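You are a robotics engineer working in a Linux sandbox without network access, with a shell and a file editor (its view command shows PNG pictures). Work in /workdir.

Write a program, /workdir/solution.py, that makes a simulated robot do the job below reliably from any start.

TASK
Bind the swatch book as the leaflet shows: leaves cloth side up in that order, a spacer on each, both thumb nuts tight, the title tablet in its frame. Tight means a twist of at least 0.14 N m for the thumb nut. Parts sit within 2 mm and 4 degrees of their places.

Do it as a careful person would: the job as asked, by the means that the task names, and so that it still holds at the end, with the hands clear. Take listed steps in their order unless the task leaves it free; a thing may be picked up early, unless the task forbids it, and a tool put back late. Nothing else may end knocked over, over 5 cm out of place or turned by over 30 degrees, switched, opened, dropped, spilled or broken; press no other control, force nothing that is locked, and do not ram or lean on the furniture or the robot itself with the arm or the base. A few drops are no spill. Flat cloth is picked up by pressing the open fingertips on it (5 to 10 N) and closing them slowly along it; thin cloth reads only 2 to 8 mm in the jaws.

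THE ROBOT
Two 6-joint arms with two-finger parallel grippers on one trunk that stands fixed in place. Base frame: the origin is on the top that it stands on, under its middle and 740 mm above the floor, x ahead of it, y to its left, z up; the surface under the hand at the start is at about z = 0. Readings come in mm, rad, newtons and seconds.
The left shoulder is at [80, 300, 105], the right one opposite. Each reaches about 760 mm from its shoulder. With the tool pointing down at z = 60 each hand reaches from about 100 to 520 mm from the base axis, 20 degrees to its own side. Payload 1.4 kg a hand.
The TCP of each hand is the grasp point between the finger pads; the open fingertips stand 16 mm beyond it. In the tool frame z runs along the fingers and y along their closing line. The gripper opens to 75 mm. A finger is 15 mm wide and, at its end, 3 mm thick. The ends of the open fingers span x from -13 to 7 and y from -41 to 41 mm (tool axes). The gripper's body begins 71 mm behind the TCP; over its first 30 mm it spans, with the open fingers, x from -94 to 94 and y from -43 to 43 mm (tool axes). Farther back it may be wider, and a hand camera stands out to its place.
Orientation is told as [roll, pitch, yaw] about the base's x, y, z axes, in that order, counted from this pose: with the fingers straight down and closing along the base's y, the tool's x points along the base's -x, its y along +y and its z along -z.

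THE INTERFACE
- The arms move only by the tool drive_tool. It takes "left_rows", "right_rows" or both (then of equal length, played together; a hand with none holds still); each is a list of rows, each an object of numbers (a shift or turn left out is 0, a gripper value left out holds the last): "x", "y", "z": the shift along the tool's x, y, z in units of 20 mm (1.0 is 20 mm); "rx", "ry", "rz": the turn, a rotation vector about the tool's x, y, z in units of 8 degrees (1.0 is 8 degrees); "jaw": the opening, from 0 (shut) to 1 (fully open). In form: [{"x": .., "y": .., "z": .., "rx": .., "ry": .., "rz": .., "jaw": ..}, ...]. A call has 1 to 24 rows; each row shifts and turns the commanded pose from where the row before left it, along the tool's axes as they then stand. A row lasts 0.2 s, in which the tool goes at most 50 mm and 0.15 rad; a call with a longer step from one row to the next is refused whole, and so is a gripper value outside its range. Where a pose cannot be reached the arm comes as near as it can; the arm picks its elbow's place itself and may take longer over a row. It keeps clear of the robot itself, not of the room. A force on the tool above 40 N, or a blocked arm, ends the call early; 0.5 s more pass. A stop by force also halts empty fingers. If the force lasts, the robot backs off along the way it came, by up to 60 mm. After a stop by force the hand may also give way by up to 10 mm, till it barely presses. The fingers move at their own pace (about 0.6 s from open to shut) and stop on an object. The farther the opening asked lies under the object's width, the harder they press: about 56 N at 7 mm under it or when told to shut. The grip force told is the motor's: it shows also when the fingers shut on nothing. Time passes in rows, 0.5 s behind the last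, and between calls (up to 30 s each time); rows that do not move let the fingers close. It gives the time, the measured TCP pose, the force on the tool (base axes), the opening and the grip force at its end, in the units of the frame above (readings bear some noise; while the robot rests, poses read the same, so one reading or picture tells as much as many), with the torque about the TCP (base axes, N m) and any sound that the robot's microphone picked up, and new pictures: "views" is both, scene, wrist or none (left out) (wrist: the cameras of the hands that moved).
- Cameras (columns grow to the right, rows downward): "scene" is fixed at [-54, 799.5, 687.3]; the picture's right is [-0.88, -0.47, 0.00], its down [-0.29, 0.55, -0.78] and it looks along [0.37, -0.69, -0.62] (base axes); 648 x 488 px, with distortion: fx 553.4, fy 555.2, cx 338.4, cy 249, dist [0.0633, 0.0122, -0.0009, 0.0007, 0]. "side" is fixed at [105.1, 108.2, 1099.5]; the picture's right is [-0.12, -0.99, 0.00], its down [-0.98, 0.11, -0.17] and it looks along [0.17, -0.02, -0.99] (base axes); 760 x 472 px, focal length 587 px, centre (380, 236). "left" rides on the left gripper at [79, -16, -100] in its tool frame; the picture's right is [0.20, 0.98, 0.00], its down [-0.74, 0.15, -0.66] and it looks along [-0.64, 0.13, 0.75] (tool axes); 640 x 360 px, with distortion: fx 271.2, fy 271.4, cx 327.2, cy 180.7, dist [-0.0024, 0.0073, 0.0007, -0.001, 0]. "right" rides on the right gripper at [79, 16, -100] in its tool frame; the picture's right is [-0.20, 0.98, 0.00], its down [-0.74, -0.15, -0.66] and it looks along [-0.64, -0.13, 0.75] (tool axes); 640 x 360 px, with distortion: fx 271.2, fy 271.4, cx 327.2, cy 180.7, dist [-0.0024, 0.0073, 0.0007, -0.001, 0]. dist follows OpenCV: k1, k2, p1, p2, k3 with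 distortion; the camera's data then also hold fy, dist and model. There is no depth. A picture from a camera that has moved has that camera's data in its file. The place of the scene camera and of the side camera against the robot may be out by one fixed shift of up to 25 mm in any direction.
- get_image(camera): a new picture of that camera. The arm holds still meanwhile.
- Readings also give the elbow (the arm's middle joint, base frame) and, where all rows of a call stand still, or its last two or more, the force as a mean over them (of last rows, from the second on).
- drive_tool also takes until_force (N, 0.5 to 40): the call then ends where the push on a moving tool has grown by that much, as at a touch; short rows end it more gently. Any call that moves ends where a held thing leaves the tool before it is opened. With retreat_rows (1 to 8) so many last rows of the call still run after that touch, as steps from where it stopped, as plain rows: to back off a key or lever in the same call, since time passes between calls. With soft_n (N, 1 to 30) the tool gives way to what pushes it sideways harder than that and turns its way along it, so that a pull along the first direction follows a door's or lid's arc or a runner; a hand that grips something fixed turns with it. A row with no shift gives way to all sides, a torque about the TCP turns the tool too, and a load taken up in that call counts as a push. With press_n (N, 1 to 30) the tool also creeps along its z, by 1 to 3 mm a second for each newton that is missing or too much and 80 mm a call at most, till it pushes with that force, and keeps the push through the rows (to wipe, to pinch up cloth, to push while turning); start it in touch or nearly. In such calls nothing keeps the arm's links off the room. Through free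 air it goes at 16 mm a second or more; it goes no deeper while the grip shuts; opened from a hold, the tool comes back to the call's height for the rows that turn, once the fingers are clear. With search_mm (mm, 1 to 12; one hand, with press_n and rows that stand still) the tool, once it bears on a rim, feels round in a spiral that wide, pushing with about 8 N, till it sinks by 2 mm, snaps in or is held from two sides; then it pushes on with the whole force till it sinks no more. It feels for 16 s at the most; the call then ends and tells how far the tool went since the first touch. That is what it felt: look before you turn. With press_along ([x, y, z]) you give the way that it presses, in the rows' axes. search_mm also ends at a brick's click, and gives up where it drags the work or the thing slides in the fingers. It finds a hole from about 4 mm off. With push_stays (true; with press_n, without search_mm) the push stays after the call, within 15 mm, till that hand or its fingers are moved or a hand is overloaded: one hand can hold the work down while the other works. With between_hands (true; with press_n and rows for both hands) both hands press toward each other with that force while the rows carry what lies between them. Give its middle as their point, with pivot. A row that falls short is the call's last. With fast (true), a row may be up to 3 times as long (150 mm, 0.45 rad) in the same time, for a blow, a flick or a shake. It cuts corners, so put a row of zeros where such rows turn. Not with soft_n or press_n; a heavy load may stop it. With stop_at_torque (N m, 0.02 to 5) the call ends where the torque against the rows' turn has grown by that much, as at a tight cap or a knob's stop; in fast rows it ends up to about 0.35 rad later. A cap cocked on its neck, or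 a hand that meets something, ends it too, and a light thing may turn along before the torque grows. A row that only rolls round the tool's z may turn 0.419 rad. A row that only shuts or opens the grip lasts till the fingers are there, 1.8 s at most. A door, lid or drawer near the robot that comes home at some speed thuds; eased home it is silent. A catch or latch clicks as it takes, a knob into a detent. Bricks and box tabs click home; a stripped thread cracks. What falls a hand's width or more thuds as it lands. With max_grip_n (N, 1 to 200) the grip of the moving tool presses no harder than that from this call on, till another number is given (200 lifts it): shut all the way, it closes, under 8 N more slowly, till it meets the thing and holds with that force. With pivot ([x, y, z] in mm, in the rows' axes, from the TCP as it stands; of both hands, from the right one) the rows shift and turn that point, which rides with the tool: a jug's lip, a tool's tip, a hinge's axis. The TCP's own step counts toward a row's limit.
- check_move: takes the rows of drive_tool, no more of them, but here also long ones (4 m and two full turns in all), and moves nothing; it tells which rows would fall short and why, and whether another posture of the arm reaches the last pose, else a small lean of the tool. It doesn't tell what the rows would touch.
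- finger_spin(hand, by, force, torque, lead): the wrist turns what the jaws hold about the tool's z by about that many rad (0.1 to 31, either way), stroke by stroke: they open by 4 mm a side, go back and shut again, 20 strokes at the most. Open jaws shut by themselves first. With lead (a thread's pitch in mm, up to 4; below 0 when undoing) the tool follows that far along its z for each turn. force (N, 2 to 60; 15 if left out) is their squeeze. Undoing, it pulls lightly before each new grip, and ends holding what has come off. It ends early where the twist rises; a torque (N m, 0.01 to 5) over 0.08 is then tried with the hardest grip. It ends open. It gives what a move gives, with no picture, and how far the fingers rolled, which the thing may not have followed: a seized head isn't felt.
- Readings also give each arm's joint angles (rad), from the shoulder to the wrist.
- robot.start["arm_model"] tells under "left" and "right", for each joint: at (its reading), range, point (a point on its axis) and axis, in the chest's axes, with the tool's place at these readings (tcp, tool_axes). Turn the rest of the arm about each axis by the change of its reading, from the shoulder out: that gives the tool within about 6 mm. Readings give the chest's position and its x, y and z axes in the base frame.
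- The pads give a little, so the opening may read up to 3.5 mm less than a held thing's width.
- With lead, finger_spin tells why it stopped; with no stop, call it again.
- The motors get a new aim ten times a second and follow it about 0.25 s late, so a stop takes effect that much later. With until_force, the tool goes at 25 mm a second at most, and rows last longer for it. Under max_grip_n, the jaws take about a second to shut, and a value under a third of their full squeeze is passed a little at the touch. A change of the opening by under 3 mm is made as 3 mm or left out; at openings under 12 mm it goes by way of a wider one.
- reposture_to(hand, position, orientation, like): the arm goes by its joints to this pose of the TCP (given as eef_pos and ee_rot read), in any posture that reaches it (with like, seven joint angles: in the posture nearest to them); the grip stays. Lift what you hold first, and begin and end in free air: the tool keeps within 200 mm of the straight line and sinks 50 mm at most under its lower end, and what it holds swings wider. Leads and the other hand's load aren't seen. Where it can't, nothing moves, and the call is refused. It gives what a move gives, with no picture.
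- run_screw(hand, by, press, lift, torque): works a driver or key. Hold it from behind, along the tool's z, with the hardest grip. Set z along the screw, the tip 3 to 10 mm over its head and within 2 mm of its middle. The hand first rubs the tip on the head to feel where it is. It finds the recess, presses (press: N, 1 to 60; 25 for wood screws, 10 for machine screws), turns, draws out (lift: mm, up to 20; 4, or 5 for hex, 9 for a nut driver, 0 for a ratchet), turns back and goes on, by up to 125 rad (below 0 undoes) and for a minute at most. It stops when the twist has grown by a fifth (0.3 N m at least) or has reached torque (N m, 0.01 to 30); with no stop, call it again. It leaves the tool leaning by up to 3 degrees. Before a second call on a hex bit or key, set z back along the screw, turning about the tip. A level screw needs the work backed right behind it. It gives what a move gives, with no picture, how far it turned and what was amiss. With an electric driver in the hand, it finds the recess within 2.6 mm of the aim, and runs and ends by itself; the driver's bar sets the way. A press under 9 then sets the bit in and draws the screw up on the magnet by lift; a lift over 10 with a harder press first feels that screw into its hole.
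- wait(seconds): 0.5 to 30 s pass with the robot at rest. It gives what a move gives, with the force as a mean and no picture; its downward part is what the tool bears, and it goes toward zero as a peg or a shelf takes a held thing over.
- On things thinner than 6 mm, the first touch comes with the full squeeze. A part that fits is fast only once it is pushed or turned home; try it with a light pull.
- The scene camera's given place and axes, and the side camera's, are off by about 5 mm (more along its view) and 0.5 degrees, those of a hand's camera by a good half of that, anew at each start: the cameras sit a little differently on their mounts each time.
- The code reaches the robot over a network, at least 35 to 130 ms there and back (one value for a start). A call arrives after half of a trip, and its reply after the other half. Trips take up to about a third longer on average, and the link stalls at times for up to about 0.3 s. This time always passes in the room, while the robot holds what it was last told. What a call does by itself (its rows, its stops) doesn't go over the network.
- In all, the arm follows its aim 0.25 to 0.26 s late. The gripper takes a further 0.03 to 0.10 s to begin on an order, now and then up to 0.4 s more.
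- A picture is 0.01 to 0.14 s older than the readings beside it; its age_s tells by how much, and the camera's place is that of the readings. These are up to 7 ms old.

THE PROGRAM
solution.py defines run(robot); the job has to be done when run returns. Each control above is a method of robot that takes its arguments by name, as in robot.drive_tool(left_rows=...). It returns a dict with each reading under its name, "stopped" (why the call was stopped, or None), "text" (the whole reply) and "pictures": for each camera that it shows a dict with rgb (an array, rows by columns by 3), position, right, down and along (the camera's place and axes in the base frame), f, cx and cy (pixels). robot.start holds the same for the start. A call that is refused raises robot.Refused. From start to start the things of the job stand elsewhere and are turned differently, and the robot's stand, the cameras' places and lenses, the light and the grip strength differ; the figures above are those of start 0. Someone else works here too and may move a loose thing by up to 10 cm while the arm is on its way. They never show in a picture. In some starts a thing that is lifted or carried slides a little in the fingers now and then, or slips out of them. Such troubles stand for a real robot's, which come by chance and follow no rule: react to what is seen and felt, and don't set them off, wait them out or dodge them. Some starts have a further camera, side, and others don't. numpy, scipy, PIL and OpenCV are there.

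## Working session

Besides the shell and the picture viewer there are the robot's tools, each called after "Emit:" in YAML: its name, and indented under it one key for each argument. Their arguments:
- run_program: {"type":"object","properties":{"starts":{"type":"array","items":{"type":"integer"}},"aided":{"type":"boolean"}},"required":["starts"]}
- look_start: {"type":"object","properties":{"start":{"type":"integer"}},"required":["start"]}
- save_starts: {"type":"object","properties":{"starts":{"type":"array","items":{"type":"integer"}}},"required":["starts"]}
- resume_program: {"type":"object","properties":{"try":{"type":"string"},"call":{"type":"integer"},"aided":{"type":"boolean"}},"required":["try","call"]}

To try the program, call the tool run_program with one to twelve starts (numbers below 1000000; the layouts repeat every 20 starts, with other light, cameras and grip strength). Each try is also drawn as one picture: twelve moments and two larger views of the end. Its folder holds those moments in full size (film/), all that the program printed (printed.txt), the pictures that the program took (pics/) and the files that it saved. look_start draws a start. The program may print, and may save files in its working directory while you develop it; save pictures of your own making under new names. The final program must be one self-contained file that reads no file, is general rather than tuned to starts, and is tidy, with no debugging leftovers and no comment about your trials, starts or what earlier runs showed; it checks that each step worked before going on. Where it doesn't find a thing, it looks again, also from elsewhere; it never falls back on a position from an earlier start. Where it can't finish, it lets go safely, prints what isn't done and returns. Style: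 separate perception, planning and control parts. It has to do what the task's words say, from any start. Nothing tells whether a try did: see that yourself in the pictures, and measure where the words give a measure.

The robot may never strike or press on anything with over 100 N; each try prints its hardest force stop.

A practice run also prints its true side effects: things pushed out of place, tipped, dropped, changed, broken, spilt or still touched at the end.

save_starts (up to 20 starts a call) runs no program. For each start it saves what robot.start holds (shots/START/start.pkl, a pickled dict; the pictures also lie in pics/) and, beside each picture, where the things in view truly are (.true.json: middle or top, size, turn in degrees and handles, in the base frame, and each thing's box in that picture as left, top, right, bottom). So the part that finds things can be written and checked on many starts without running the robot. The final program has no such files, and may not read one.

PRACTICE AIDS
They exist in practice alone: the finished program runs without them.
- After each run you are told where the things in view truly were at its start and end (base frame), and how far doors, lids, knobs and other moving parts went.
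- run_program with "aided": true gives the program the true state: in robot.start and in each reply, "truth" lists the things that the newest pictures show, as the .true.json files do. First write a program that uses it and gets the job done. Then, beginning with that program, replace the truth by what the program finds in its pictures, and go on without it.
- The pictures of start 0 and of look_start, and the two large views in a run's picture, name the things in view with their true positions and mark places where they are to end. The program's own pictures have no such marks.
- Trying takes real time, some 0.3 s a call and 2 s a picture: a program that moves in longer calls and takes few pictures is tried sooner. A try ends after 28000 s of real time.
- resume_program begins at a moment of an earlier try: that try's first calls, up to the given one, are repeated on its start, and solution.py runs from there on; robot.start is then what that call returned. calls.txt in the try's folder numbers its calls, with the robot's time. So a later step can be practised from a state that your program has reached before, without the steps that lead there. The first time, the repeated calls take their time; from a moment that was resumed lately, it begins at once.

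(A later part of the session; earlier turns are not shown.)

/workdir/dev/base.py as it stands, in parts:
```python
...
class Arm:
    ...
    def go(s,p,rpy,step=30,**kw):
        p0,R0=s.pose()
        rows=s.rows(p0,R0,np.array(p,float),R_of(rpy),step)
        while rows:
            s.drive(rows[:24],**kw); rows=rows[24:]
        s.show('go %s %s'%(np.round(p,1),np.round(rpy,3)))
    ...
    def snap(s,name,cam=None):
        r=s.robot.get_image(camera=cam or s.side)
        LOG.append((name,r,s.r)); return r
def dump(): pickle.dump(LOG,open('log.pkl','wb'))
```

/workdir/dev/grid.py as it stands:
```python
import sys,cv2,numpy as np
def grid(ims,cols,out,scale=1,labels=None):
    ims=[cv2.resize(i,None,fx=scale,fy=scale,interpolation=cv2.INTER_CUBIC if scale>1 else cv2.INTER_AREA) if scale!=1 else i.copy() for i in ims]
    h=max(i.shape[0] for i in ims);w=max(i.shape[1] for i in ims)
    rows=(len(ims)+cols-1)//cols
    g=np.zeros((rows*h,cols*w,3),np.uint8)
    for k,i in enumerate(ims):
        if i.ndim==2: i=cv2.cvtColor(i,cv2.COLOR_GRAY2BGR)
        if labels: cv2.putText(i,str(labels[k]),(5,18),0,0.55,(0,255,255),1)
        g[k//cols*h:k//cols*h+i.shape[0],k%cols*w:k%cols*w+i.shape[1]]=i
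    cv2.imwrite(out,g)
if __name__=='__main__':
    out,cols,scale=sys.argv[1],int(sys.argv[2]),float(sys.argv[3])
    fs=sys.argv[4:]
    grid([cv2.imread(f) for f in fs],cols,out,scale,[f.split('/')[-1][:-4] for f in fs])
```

View /workdir/v/a.png

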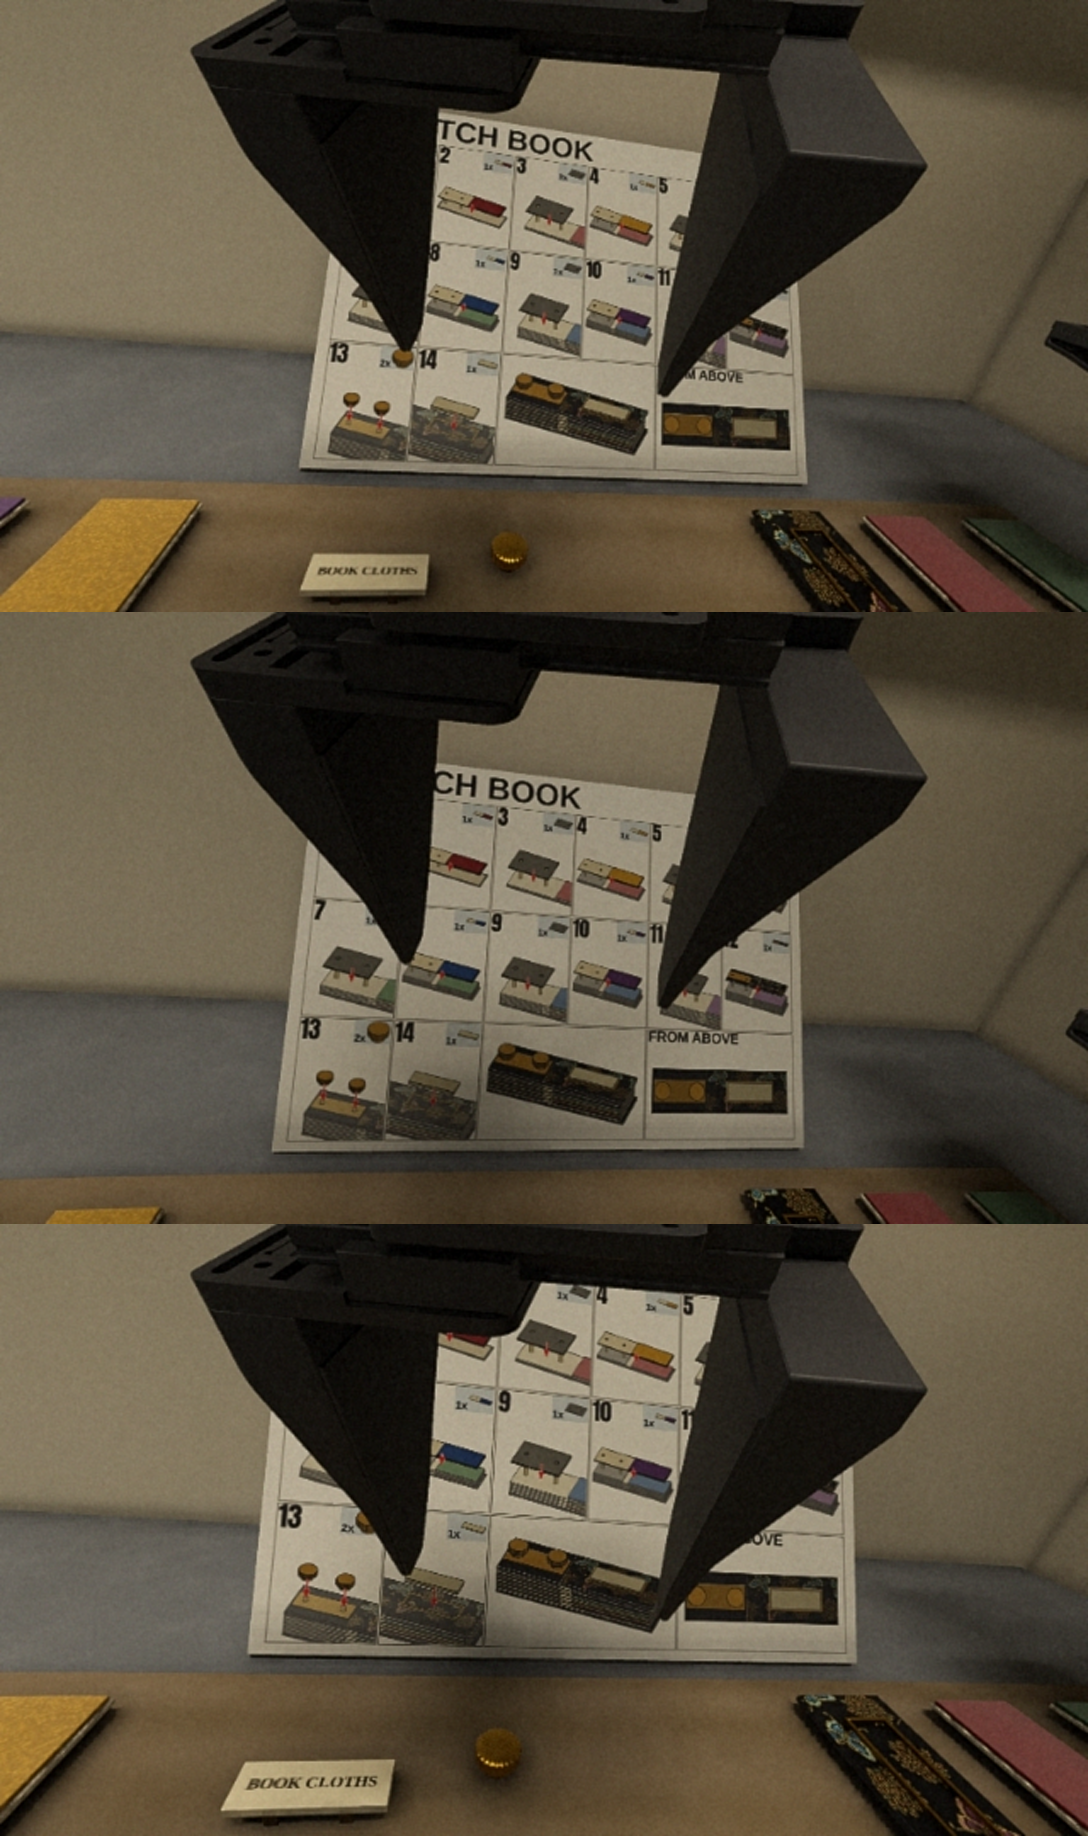

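View /workdir/v/b.png

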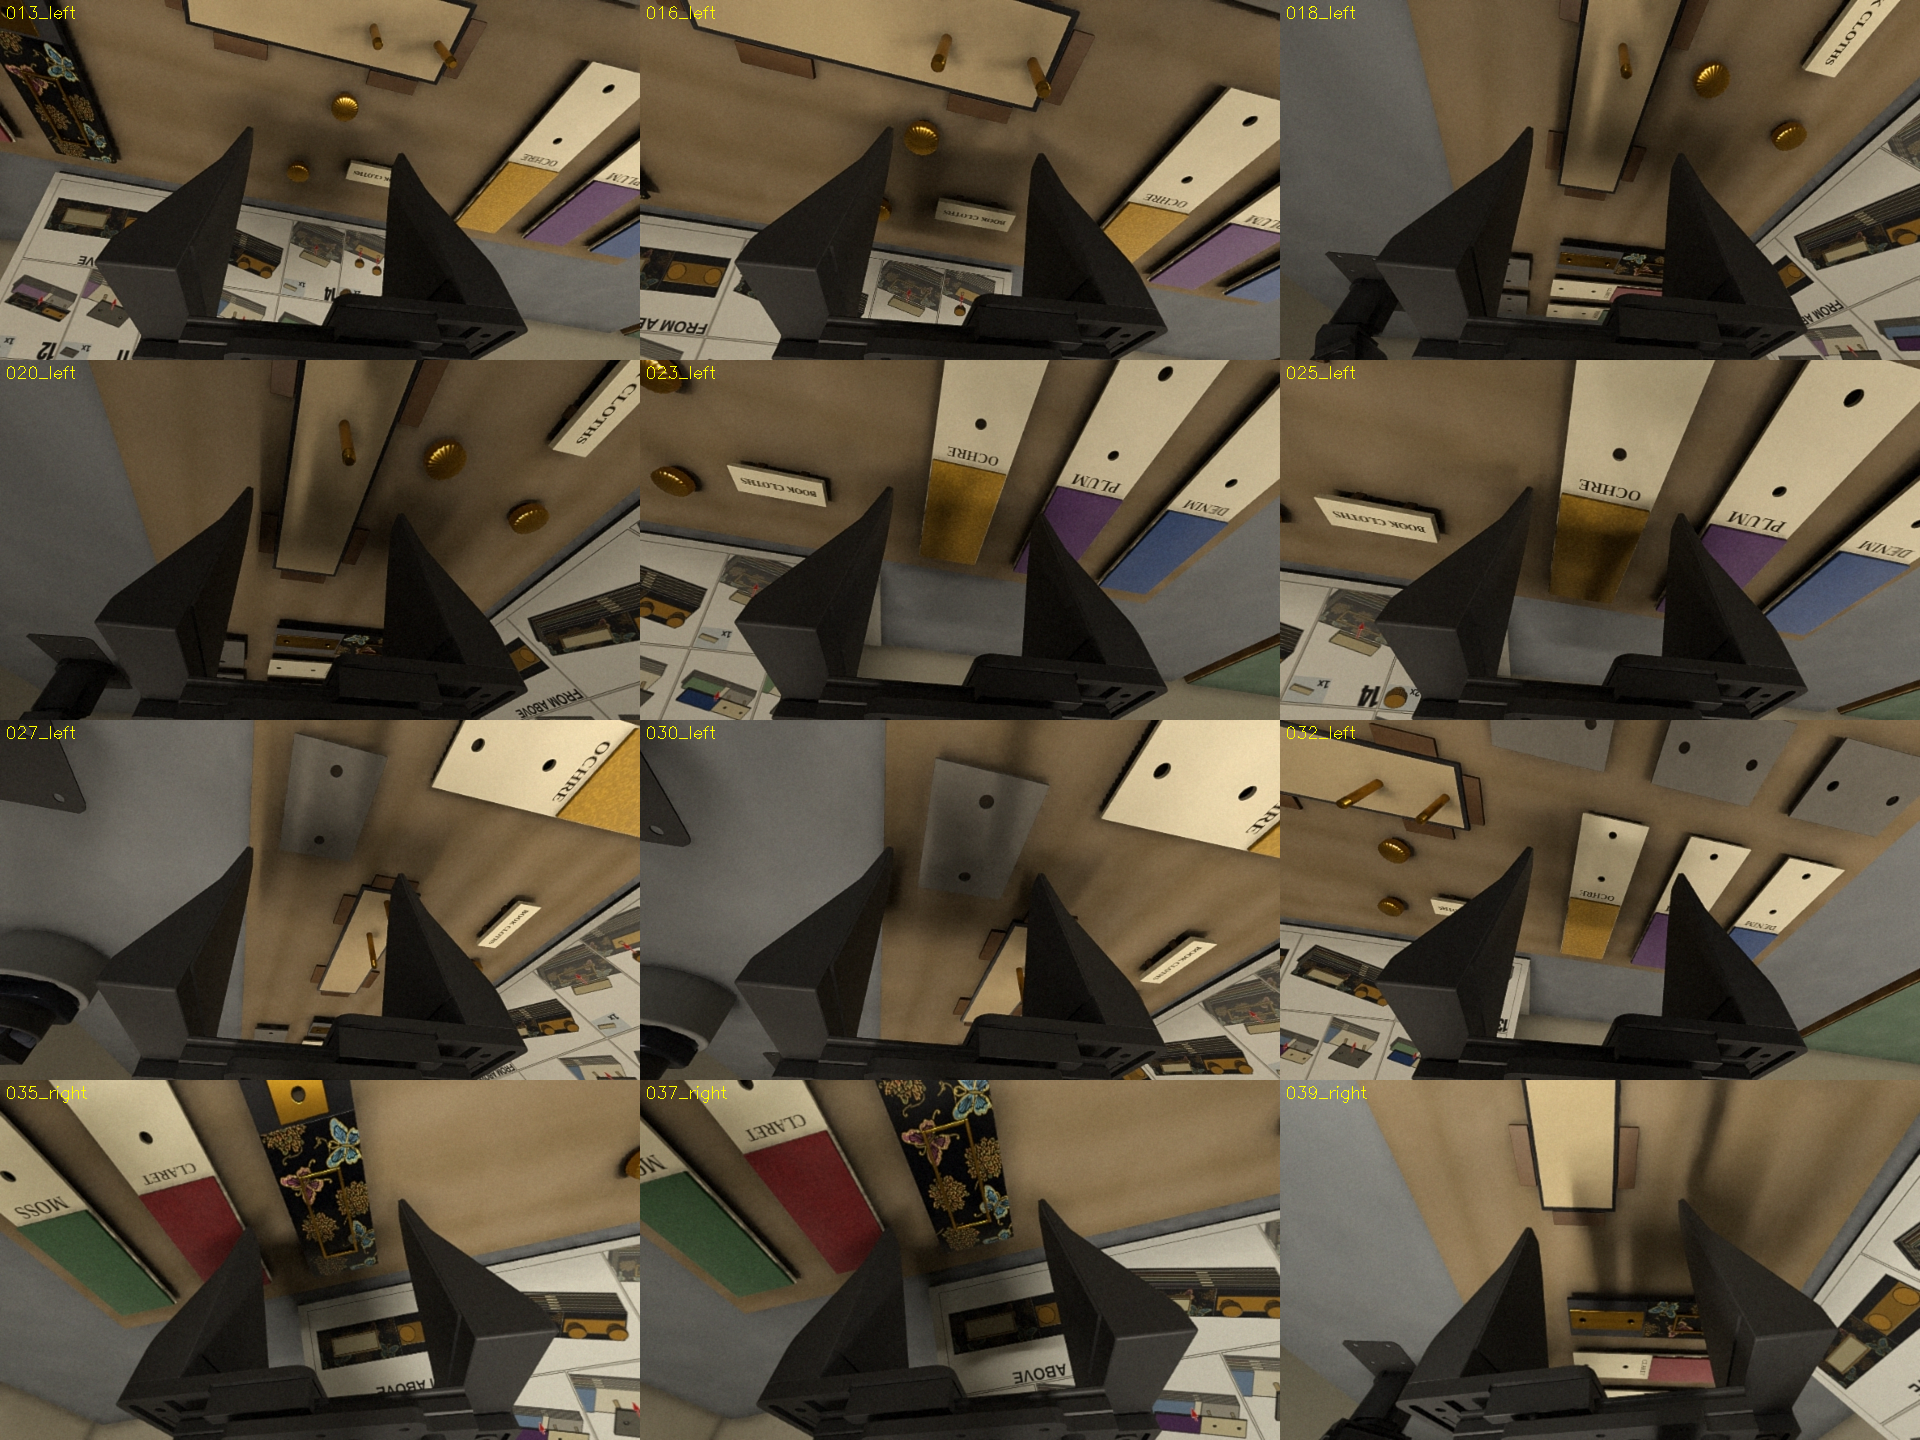

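```bash
cd /workdir; cat dev/base.py > solution.py; cat >> solution.py <<'E'
def run(robot):
    L=Arm(robot,'left')
    def g(A,p,rpy):
        A.go(p,rpy); A.snap('a')
    L.go([330,250,100],[0,0,-0.8])
    g(L,[330,110,100],[0,0,-1.57])
    g(L,[330,110,75],[0,0,-1.57])
    g(L,[332,110,75],[0,0,-1.57])
    g(L,[334,110,75],[0,0,-1.57])
    g(L,[332,110,75],[0,0,-1.57])
    g(L,[330,110,75],[0,0,-1.57])
    g(L,[330,130,75],[0,0,-1.57])
    g(L,[330,150,75],[0,0,-1.57])
    g(L,[330,150,45],[0,0,-1.57])
    g(L,[330,190,40],[0,-0.5,-1.57])
    g(L,[330,160,80],[0,-0.5,-1.57])
    g(L,[330,130,80],[0,-0.8,-1.57])
    g(L,[330,130,80],[0,0,-0.8])
    g(L,[330,140,80],[0,0,0])
    g(L,[330,140,80],[0,-0.6,0])
    g(L,[380,140,70],[0,-0.8,0])
    g(L,[440,140,50],[0,-0.9,0])
    g(L,[480,170,45],[0,-0.8,0])
    g(L,[480,170,45],[0,-0.3,0])
    g(L,[380,305,60],[0,-0.3,0])
    g(L,[380,305,45],[0,-0.9,0])
    g(L,[370,305,45],[0,0,0])
    g(L,[400,290,45],[0,-0.8,0.9])
    g(L,[270,250,45],[0,-0.8,0.0])
    g(L,[270,250,45],[0,0,0.0])
    L.go([300,300,120],[0,0,0])
    R=Arm(robot,'right'); R.r=L.r
    g(R,[370,-125,60],[0,0,0])
    g(R,[420,-125,50],[0,0,0])
    g(R,[480,-125,45],[0,-0.2,0])
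    g(R,[380,-125,50],[0,-0.8,0])
    g(R,[420,-100,50],[0,-0.3,1.3])
    g(R,[420,-110,45],[0,-0.8,1.3])
    g(R,[330,20,80],[0,0,1.57])
    g(R,[330,80,80],[0,-0.5,1.57])
    dump()
E
python3 - <<'E'
import cv2,sys
sys.path.insert(0,'/workdir/dev')
from grid import grid
P='/workdir/runs/003_start0/pics/'
a=cv2.imread(P+'016_left.png')[0:170,240:500]; b=cv2.imread(P+'020_left.png')[0:170,260:520];c=cv2.imread(P+'030_left.png')[20:190,240:500];d=cv2.imread(P+'035_right.png')[0:170,200:460]
grid([a,b,c,d],2,'/workdir/v/a.png',3.5)
E
```

```text
(no output)
```

Emit:
run_program:
  starts: [0]

```text
start 0: the program ran to its end; ended at 58 s after 68 calls; force stops 0; side effects: none; picture: runs/004_start0/film.png
truly, at the start (base frame, mm): red swatch leaf middle [410.0, -215.0, 17.0], turned 0.0 degrees; card spacer middle [255.0, 470.0, 16.0], turned -90.0 degrees; yellow swatch leaf middle [410.0, 305.0, 17.0], turned 0.0 degrees; card spacer middle [255.0, 360.0, 16.0], turned -90.0 degrees; green swatch leaf middle [410.0, -305.0, 17.0], turned 0.0 degrees; card spacer middle [255.0, 250.0, 16.0], turned -90.0 degrees; blue swatch leaf middle [410.0, 485.0, 17.0], turned 0.0 degrees; card spacer middle [255.0, -180.0, 16.0], turned -90.0 degrees; purple swatch leaf middle [410.0, 395.0, 17.0], turned 0.0 degrees; card spacer middle [255.0, -290.0, 16.0], turned -90.0 degrees; front cover middle [412.0, -125.0, 18.0], turned 0.0 degrees; title tablet middle [455.0, 170.0, 17.0], turned -90.0 degrees; thumb nut middle [472.0, 90.0, 13.0], turned 7.0 degrees; thumb nut middle [391.0, 118.0, 13.0], turned 172.0 degrees; binding board middle [370.0, 90.0, 7.0], turned -90.0 degrees; back cover middle [330.0, 88.0, 28.0], turned -90.0 degrees
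truly, at the end (base frame, mm): red swatch leaf middle [410.0, -215.0, 17.0], turned 0.0 degrees; card spacer middle [255.0, 470.0, 16.0], turned -90.0 degrees; yellow swatch leaf middle [410.0, 305.0, 17.0], turned 0.0 degrees; card spacer middle [255.0, 360.0, 16.0], turned -90.0 degrees; green swatch leaf middle [410.0, -305.0, 17.0], turned 0.0 degrees; card spacer middle [255.0, 250.0, 16.0], turned -90.0 degrees; blue swatch leaf middle [410.0, 485.0, 17.0], turned 0.0 degrees; card spacer middle [255.0, -180.0, 16.0], turned -90.0 degrees; purple swatch leaf middle [410.0, 395.0, 17.0], turned 0.0 degrees; card spacer middle [255.0, -290.0, 16.0], turned -90.0 degrees; front cover middle [412.0, -125.0, 18.0], turned 0.0 degrees; title tablet middle [455.0, 170.0, 17.0], turned -90.0 degrees; thumb nut middle [472.0, 90.0, 13.0], turned 7.0 degrees; thumb nut middle [391.0, 118.0, 13.0], turned 172.0 degrees; back cover middle [330.0, 88.0, 28.0], turned -90.0 degrees; binding board middle [370.0, 90.0, 7.0], turned -90.0 degrees
0 305  45] [0 0 0] | t 34.1 [368.6, 305.5, 44.4] [0.002, 0.0, 0.002] F [-7.0, 0.8, -2.1] T [-0.06, -0.03, -0.06] w 75.0 0.2 q [-0.016, 0.347, 0.0, 1.738, 1.056, 1.573, -0.014] None
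go [400 290  45] [ 0.  -0.8  0.9] | t 36.8 [401.4, 290.3, 46.9] [-0.005, -0.792, 0.895] F [-2.1, 2.0, 0.0] T [-0.06, 0.01, -0.05] w 75.0 0.0 q [0.265, 0.072, 0.0, 2.169, 0.511, 2.281, 1.014] None
go [270 250  45] [ 0.  -0.8  0. ] | t 39.3 [270.9, 248.7, 44.0] [0.004, -0.81, 0.005] F [2.8, 0.4, 2.7] T [-0.04, -0.08, -0.08] w 75.0 0.1 q [0.41, -0.787, 0.0, 2.787, 0.379, 1.871, 0.295] None
go [270 250  45] [0. 0. 0.] | t 41.4 [266.7, 250.5, 44.0] [0.009, 0.007, -0.004] F [-2.6, -0.8, -0.3] T [0.02, -0.01, 0.01] w 75.0 0.0 q [0.201, 0.002, 0.0, 2.154, 0.995, 1.578, 0.197] None
go [300 300 120] [0 0 0] | t 42.9 [300.3, 299.5, 119.0] [-0.004, 0.0, 0.0] F [1.3, -1.6, 0.6] T [0.01, -0.08, 0.03] w 75.0 0.1 q [0.0, 0.047, 0.0, 1.803, 1.292, 1.567, 0.0] None
go [ 370 -125   60] [0 0 0] | t 44.9 [370.4, -125.0, 61.8] [0.003, 0.002, 0.002] F [-2.2, -1.9, 0.2] T [0.0, 0.03, 0.03] w 75.0 0.0 q [0.457, 0.497, 0.0, 1.454, 1.19, 1.567, 0.456] None
go [ 420 -125   50] [0 0 0] | t 46.0 [418.8, -123.2, 48.2] [-0.002, -0.002, 0.0] F [-8.5, -3.9, -1.8] T [0.05, -0.05, -0.06] w 75.0 0.1 q [0.414, 0.691, 0.0, 1.199, 1.25, 1.574, 0.415] None
go [ 480 -125   45] [ 0.  -0.2  0. ] | t 47.3 [480.2, -126.2, 47.4] [-0.002, -0.197, -0.002] F [5.8, 3.1, 1.3] T [0.05, 0.12, -0.04] w 75.0 0.2 q [0.384, 0.745, 0.0, 1.093, 1.121, 1.646, 0.379] None
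go [ 380 -125   50] [ 0.  -0.8  0. ] | t 49.2 [381.2, -127.1, 47.2] [0.003, -0.801, -0.007] F [5.4, 3.1, 1.4] T [-0.09, 0.14, 0.08] w 75.0 0.0 q [0.639, -0.002, 0.0, 2.299, 0.155, 2.014, 0.482] None
go [ 420 -100   50] [ 0.  -0.3  1.3] | t 52.3 [420.4, -99.8, 50.7] [-0.007, -0.302, 1.304] F [4.8, 3.8, 1.1] T [-0.11, 0.05, -0.06] w 75.0 0.1 q [0.496, 0.48, 0.0, 1.506, 0.937, 1.36, -0.784] None
go [ 420 -110   45] [ 0.  -0.8  1.3] | t 54.2 [418.5, -109.2, 42.3] [0.011, -0.791, 1.296] F [6.8, 1.5, -0.3] T [0.07, 0.04, 0.05] w 75.0 0.0 q [0.305, 0.26, 0.0, 1.976, 0.408, 0.927, -0.826] None
go [330  20  80] [0.   0.   1.57] | t 56.3 [328.4, 19.9, 83.6] [-0.003, -0.007, 1.571] F [-5.9, -7.8, -2.6] T [0.04, 0.01, 0.1] w 75.0 0.1 q [0.935, 0.745, 0.0, 0.965, 1.422, 1.569, -0.635] None
go [330  80  80] [ 0.   -0.5   1.57] | t 58.0 [331.5, 81.0, 76.8] [0.002, -0.489, 1.571] F [-3.6, -4.4, -2.3] T [0.04, -0.07, 0.04] w 75.0 0.1 q [0.899, 0.545, 0.0, 1.34, 0.864, 1.272, -0.613] None
```

View /workdir/v/a.png

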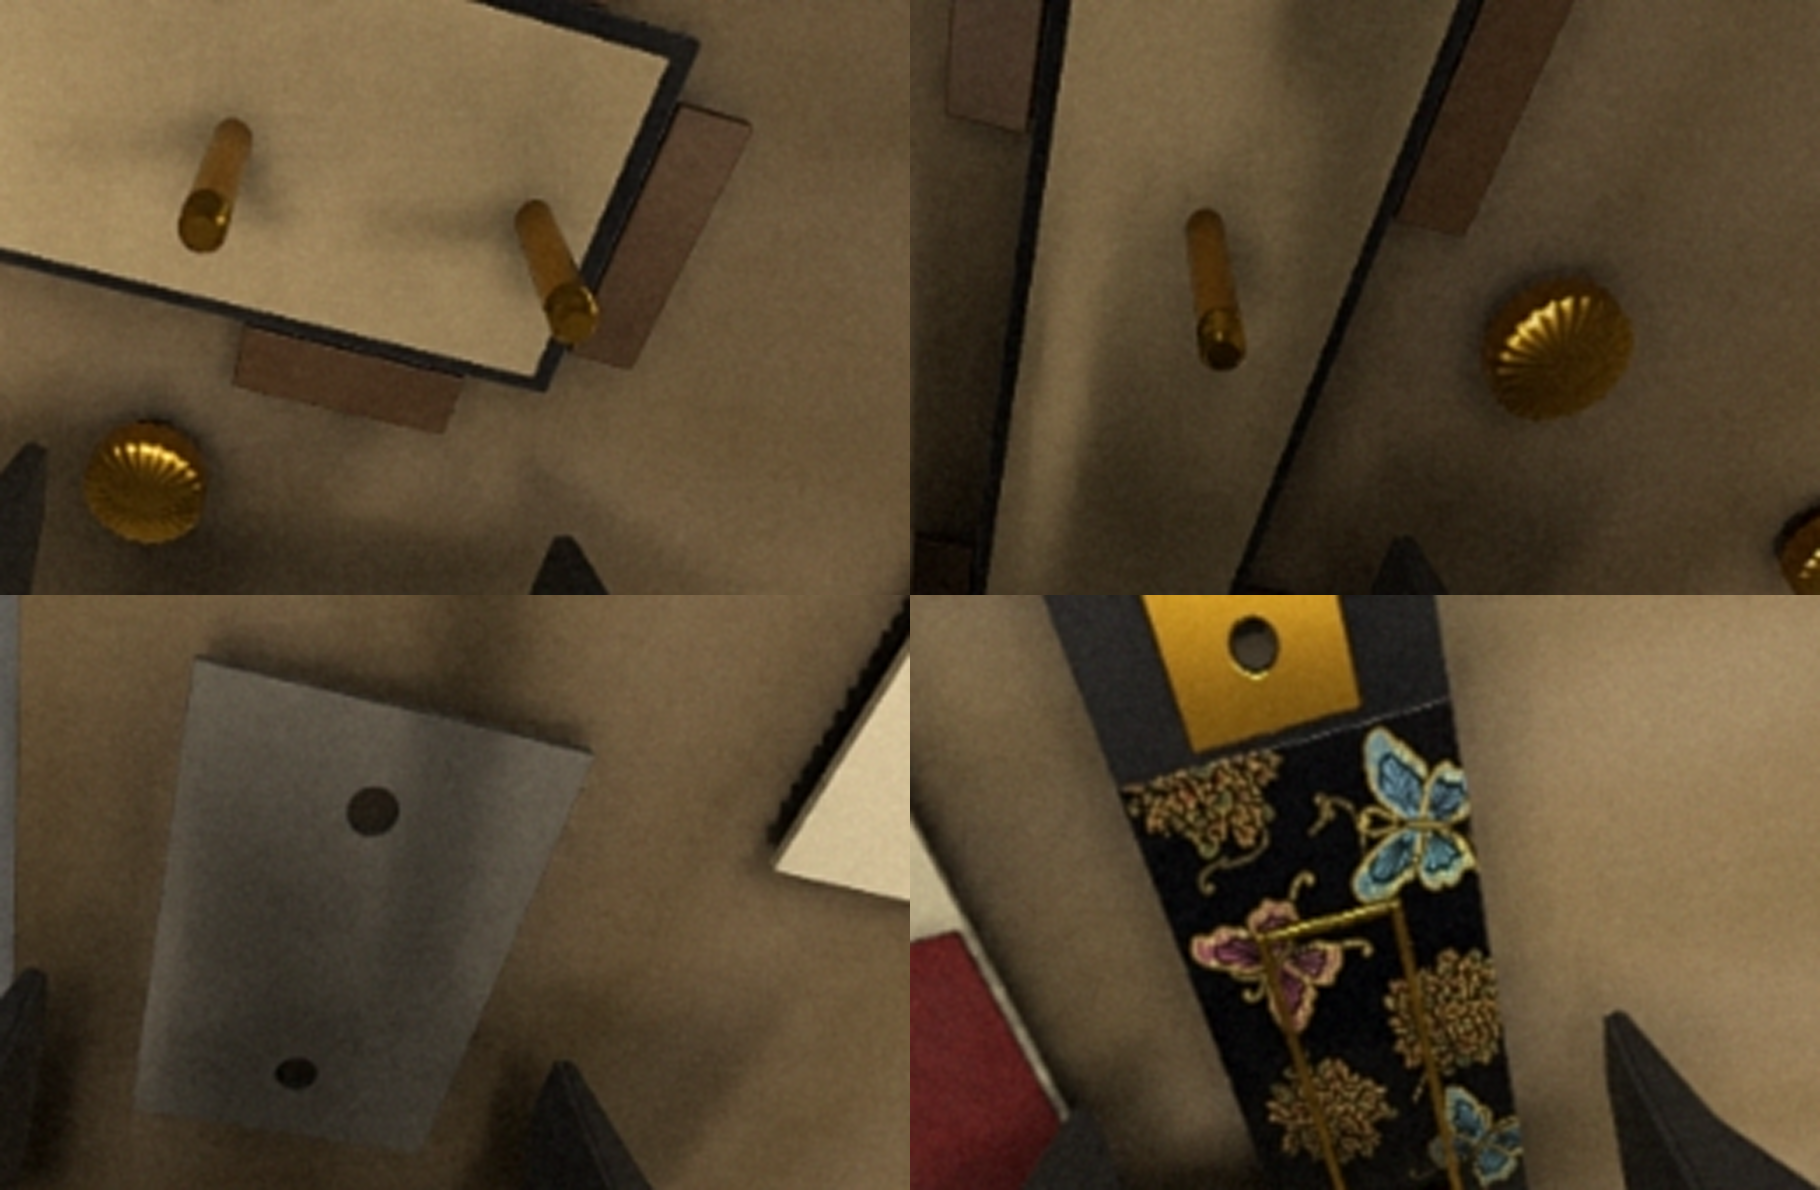

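```bash
cd /workdir; P=runs/004_start0/pics; ls $P | grep png | tr '\n' ' '; python3 - <<'E'
import cv2,sys,glob
sys.path.insert(0,'/workdir/dev')
from grid import grid
fs=sorted(glob.glob('/workdir/runs/004_start0/pics/*.png'))[4:]
sel=[8,9,10,11,14,15,16,17,20,22,23,25,28,30,32]
grid([cv2.imread(fs[i])[:240][::-1,::-1].copy() for i in sel],3,'/workdir/v/a.png',1,[str(i)+' '+fs[i].split('/')[-1] for i in sel])
E
```

```text
000_left.png 000_right.png 000_scene.png 000_side.png 003_left.png 005_left.png 008_left.png 010_left.png 012_left.png 014_left.png 016_left.png 018_left.png 021_left.png 023_left.png 025_left.png 027_left.png 030_left.png 032_left.png 034_left.png 037_left.png 039_left.png 041_left.png 043_left.png 046_left.png 048_left.png 050_left.png 053_left.png 055_left.png 057_left.png 061_right.png 063_right.png 065_right.png 068_right.png 070_right.png 072_right.png 075_right.png 077_right.png 
```

View /workdir/v/a.png

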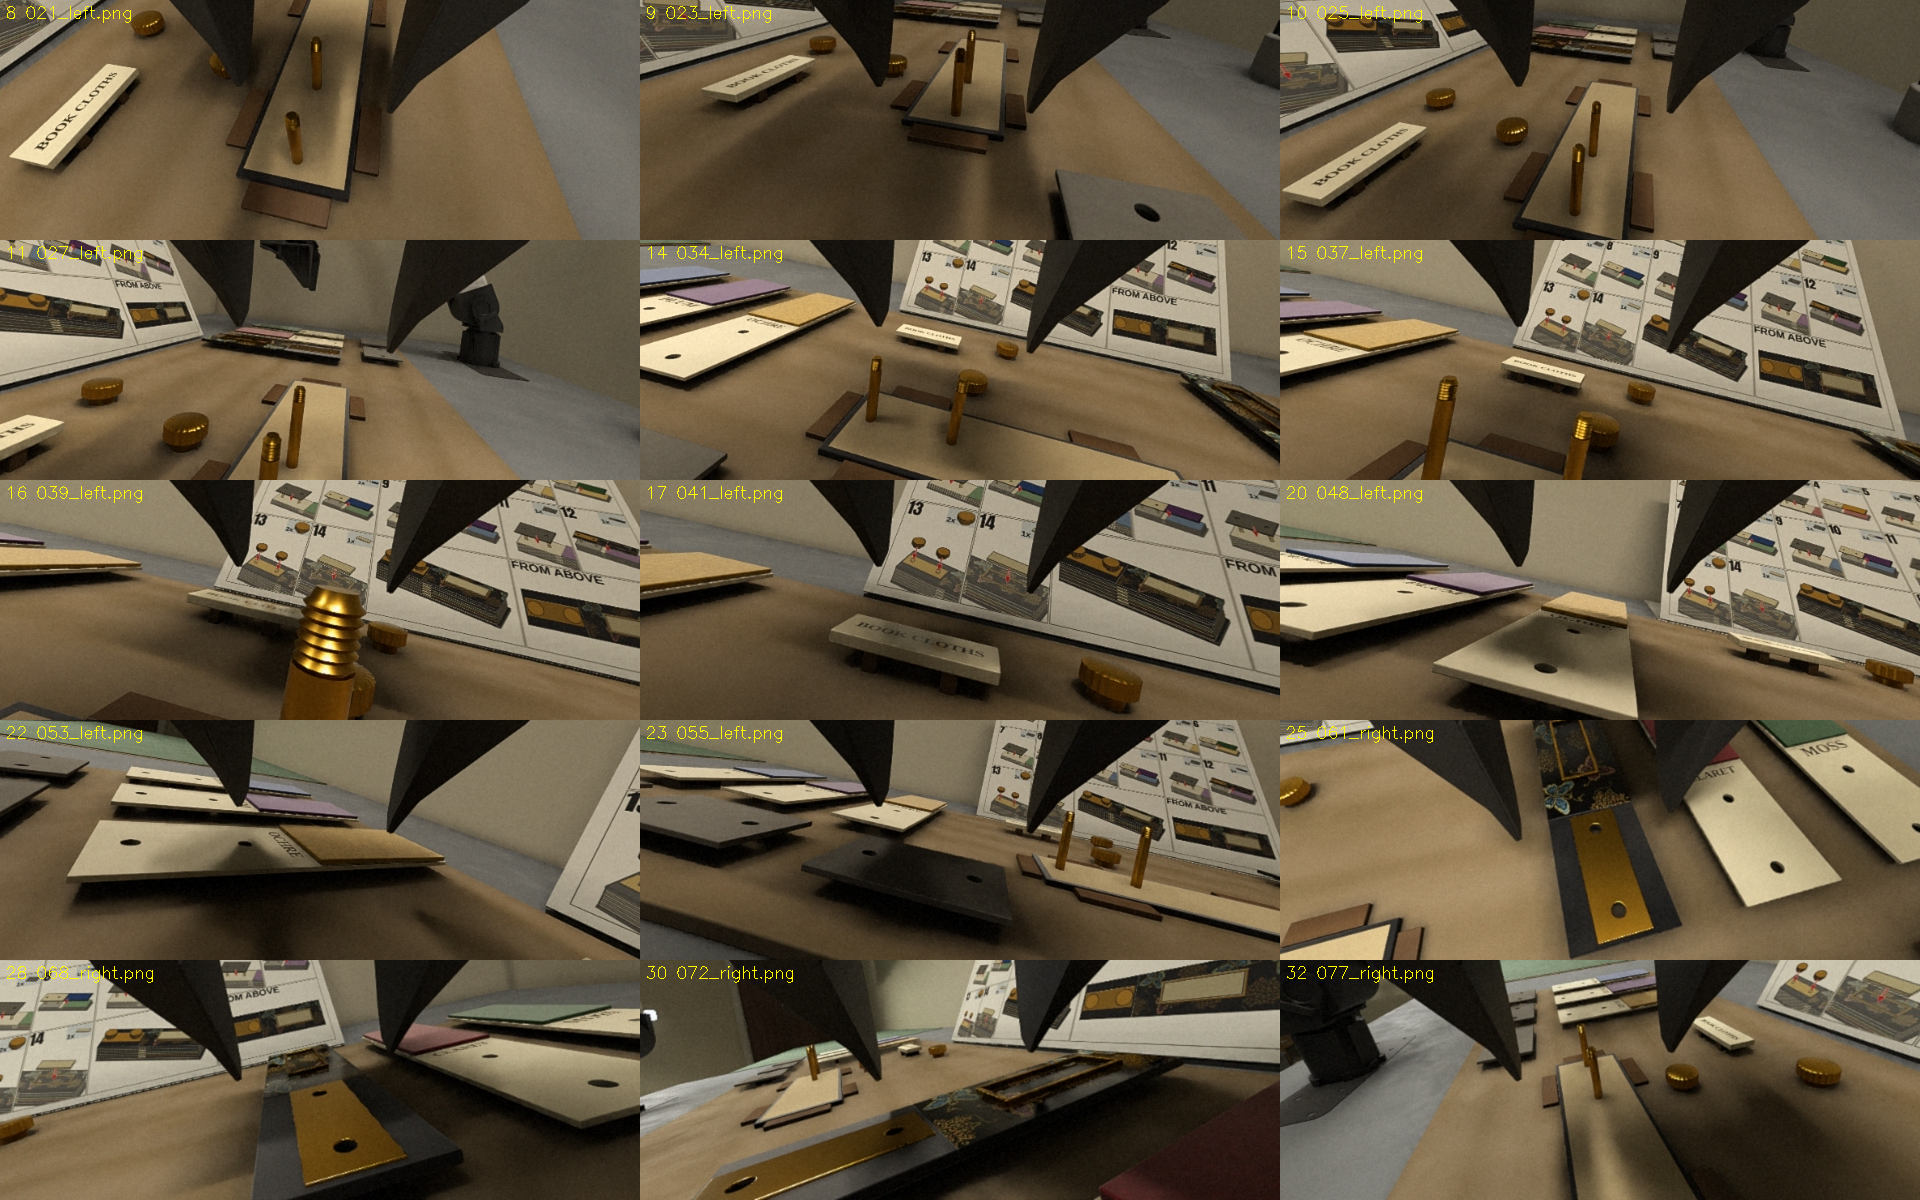

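```bash
cd /workdir; cat > dev/cal.py <<'E'
import numpy as np, cv2, pickle, sys
from scipy.spatial.transform import Rotation as Rot
sys.path.insert(0,'/workdir/dev')
from grid import grid
class Cam:
    def __init__(s,pic):
        s.p=np.array(pic['position'],float); R=np.stack([pic['right'],pic['down'],pic['along']],1).astype(float)
        u,_,vt=np.linalg.svd(R); s.R=u@vt
        s.f=np.array([pic['f'],pic.get('fy',pic['f'])]); s.c=np.array([pic['cx'],pic['cy']]); s.d=np.array(pic.get('dist',[0]*5),float)
        s.rgb=pic['rgb']; s.p0=s.p.copy(); s.R0=s.R.copy()
    def proj(s,X,p=None,R=None):
        Y=(np.asarray(X,float)-(s.p if p is None else p))@(s.R if R is None else R)
        z=np.maximum(Y[...,2],1e-3)
        x=Y[...,0]/z;y=Y[...,1]/z;r2=x*x+y*y;k1,k2,p1,p2,k3=s.d
        g=1+r2*(k1+r2*(k2+r2*k3))
        return np.stack([x*g+2*p1*x*y+p2*(r2+2*x*x),y*g+p1*(r2+2*y*y)+2*p2*x*y],-1)*s.f+s.c
    def ray(s,uv):
        K=np.array([[s.f[0],0,s.c[0]],[0,s.f[1],s.c[1]],[0,0,1]])
        n=cv2.undistortPoints(np.array(uv,float).reshape(-1,1,2),K,s.d).reshape(-1,2)
        return np.c_[n,np.ones(len(n))]@s.R.T
    def on(s,uv,z):
        d=s.ray(uv); return s.p+d*((z-s.p[2])/d[:,2])[:,None]
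    def top(s,x0,x1,y0,y1,z,k=4):
        xs=np.arange(x1,x0,-1/k);ys=np.arange(y1,y0,-1/k)
        X=np.stack(np.broadcast_arrays(xs[:,None],ys[None],z),-1)
        uv=s.proj(X).astype(np.float32)
        return cv2.remap(s.rgb,uv[...,0],uv[...,1],cv2.INTER_CUBIC)
def load(run):
    L=pickle.load(open(f'/workdir/runs/{run}/log.pkl','rb')); out=[]
    for n,r,rd in L:
        (k,pic),=r['pictures'].items(); c=Cam(pic); c.side=k; c.rd=rd; out.append(c)
    return out
def rect(cx,cy,lx,ly,z):
    P=np.array([[cx-lx/2,cy-ly/2,z],[cx+lx/2,cy-ly/2,z],[cx+lx/2,cy+ly/2,z],[cx-lx/2,cy+ly/2,z]])
    return [(P[i],P[(i+1)%4]) for i in range(4)]
def draw(c,segs,k=1,col=(0,255,0),im=None):
    if im is None: im=cv2.resize(c.rgb[...,::-1],None,fx=k,fy=k,interpolation=cv2.INTER_CUBIC)
    for a,b in segs:
        X=a+(b-a)*np.linspace(0,1,40)[:,None]
        ok=((X-c.p)@c.R)[:,2]>10
        uv=(c.proj(X)+0.5)*k-0.5; ok&=np.abs(uv).max(1)<4000
        if ok.sum()>1: cv2.polylines(im,[np.round(uv[ok]*16).astype(np.int32)],False,col,1,cv2.LINE_AA,4)
    return im
E
cat > dev/t1.py <<'E'
from cal import *
C=load('003_start0')+load('004_start0')
segs=rect(370,90,330,900,6)+rect(330,88,56,194,10)+rect(455,170,22,64,19)+rect(412,-125,194,56,18)
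for y in (485,395,305,-215,-305): segs+=rect(410,y,190,54,17)
for y in (470,360,250,-180,-290): segs+=rect(255,y,54,76,17)
sel=[3,5,7,11,12,23]
grid([draw(C[i],segs) for i in sel],3,'/workdir/v/a.png',1,sel)
E
cd dev; python3 t1.py
```

```text
(no output)
```

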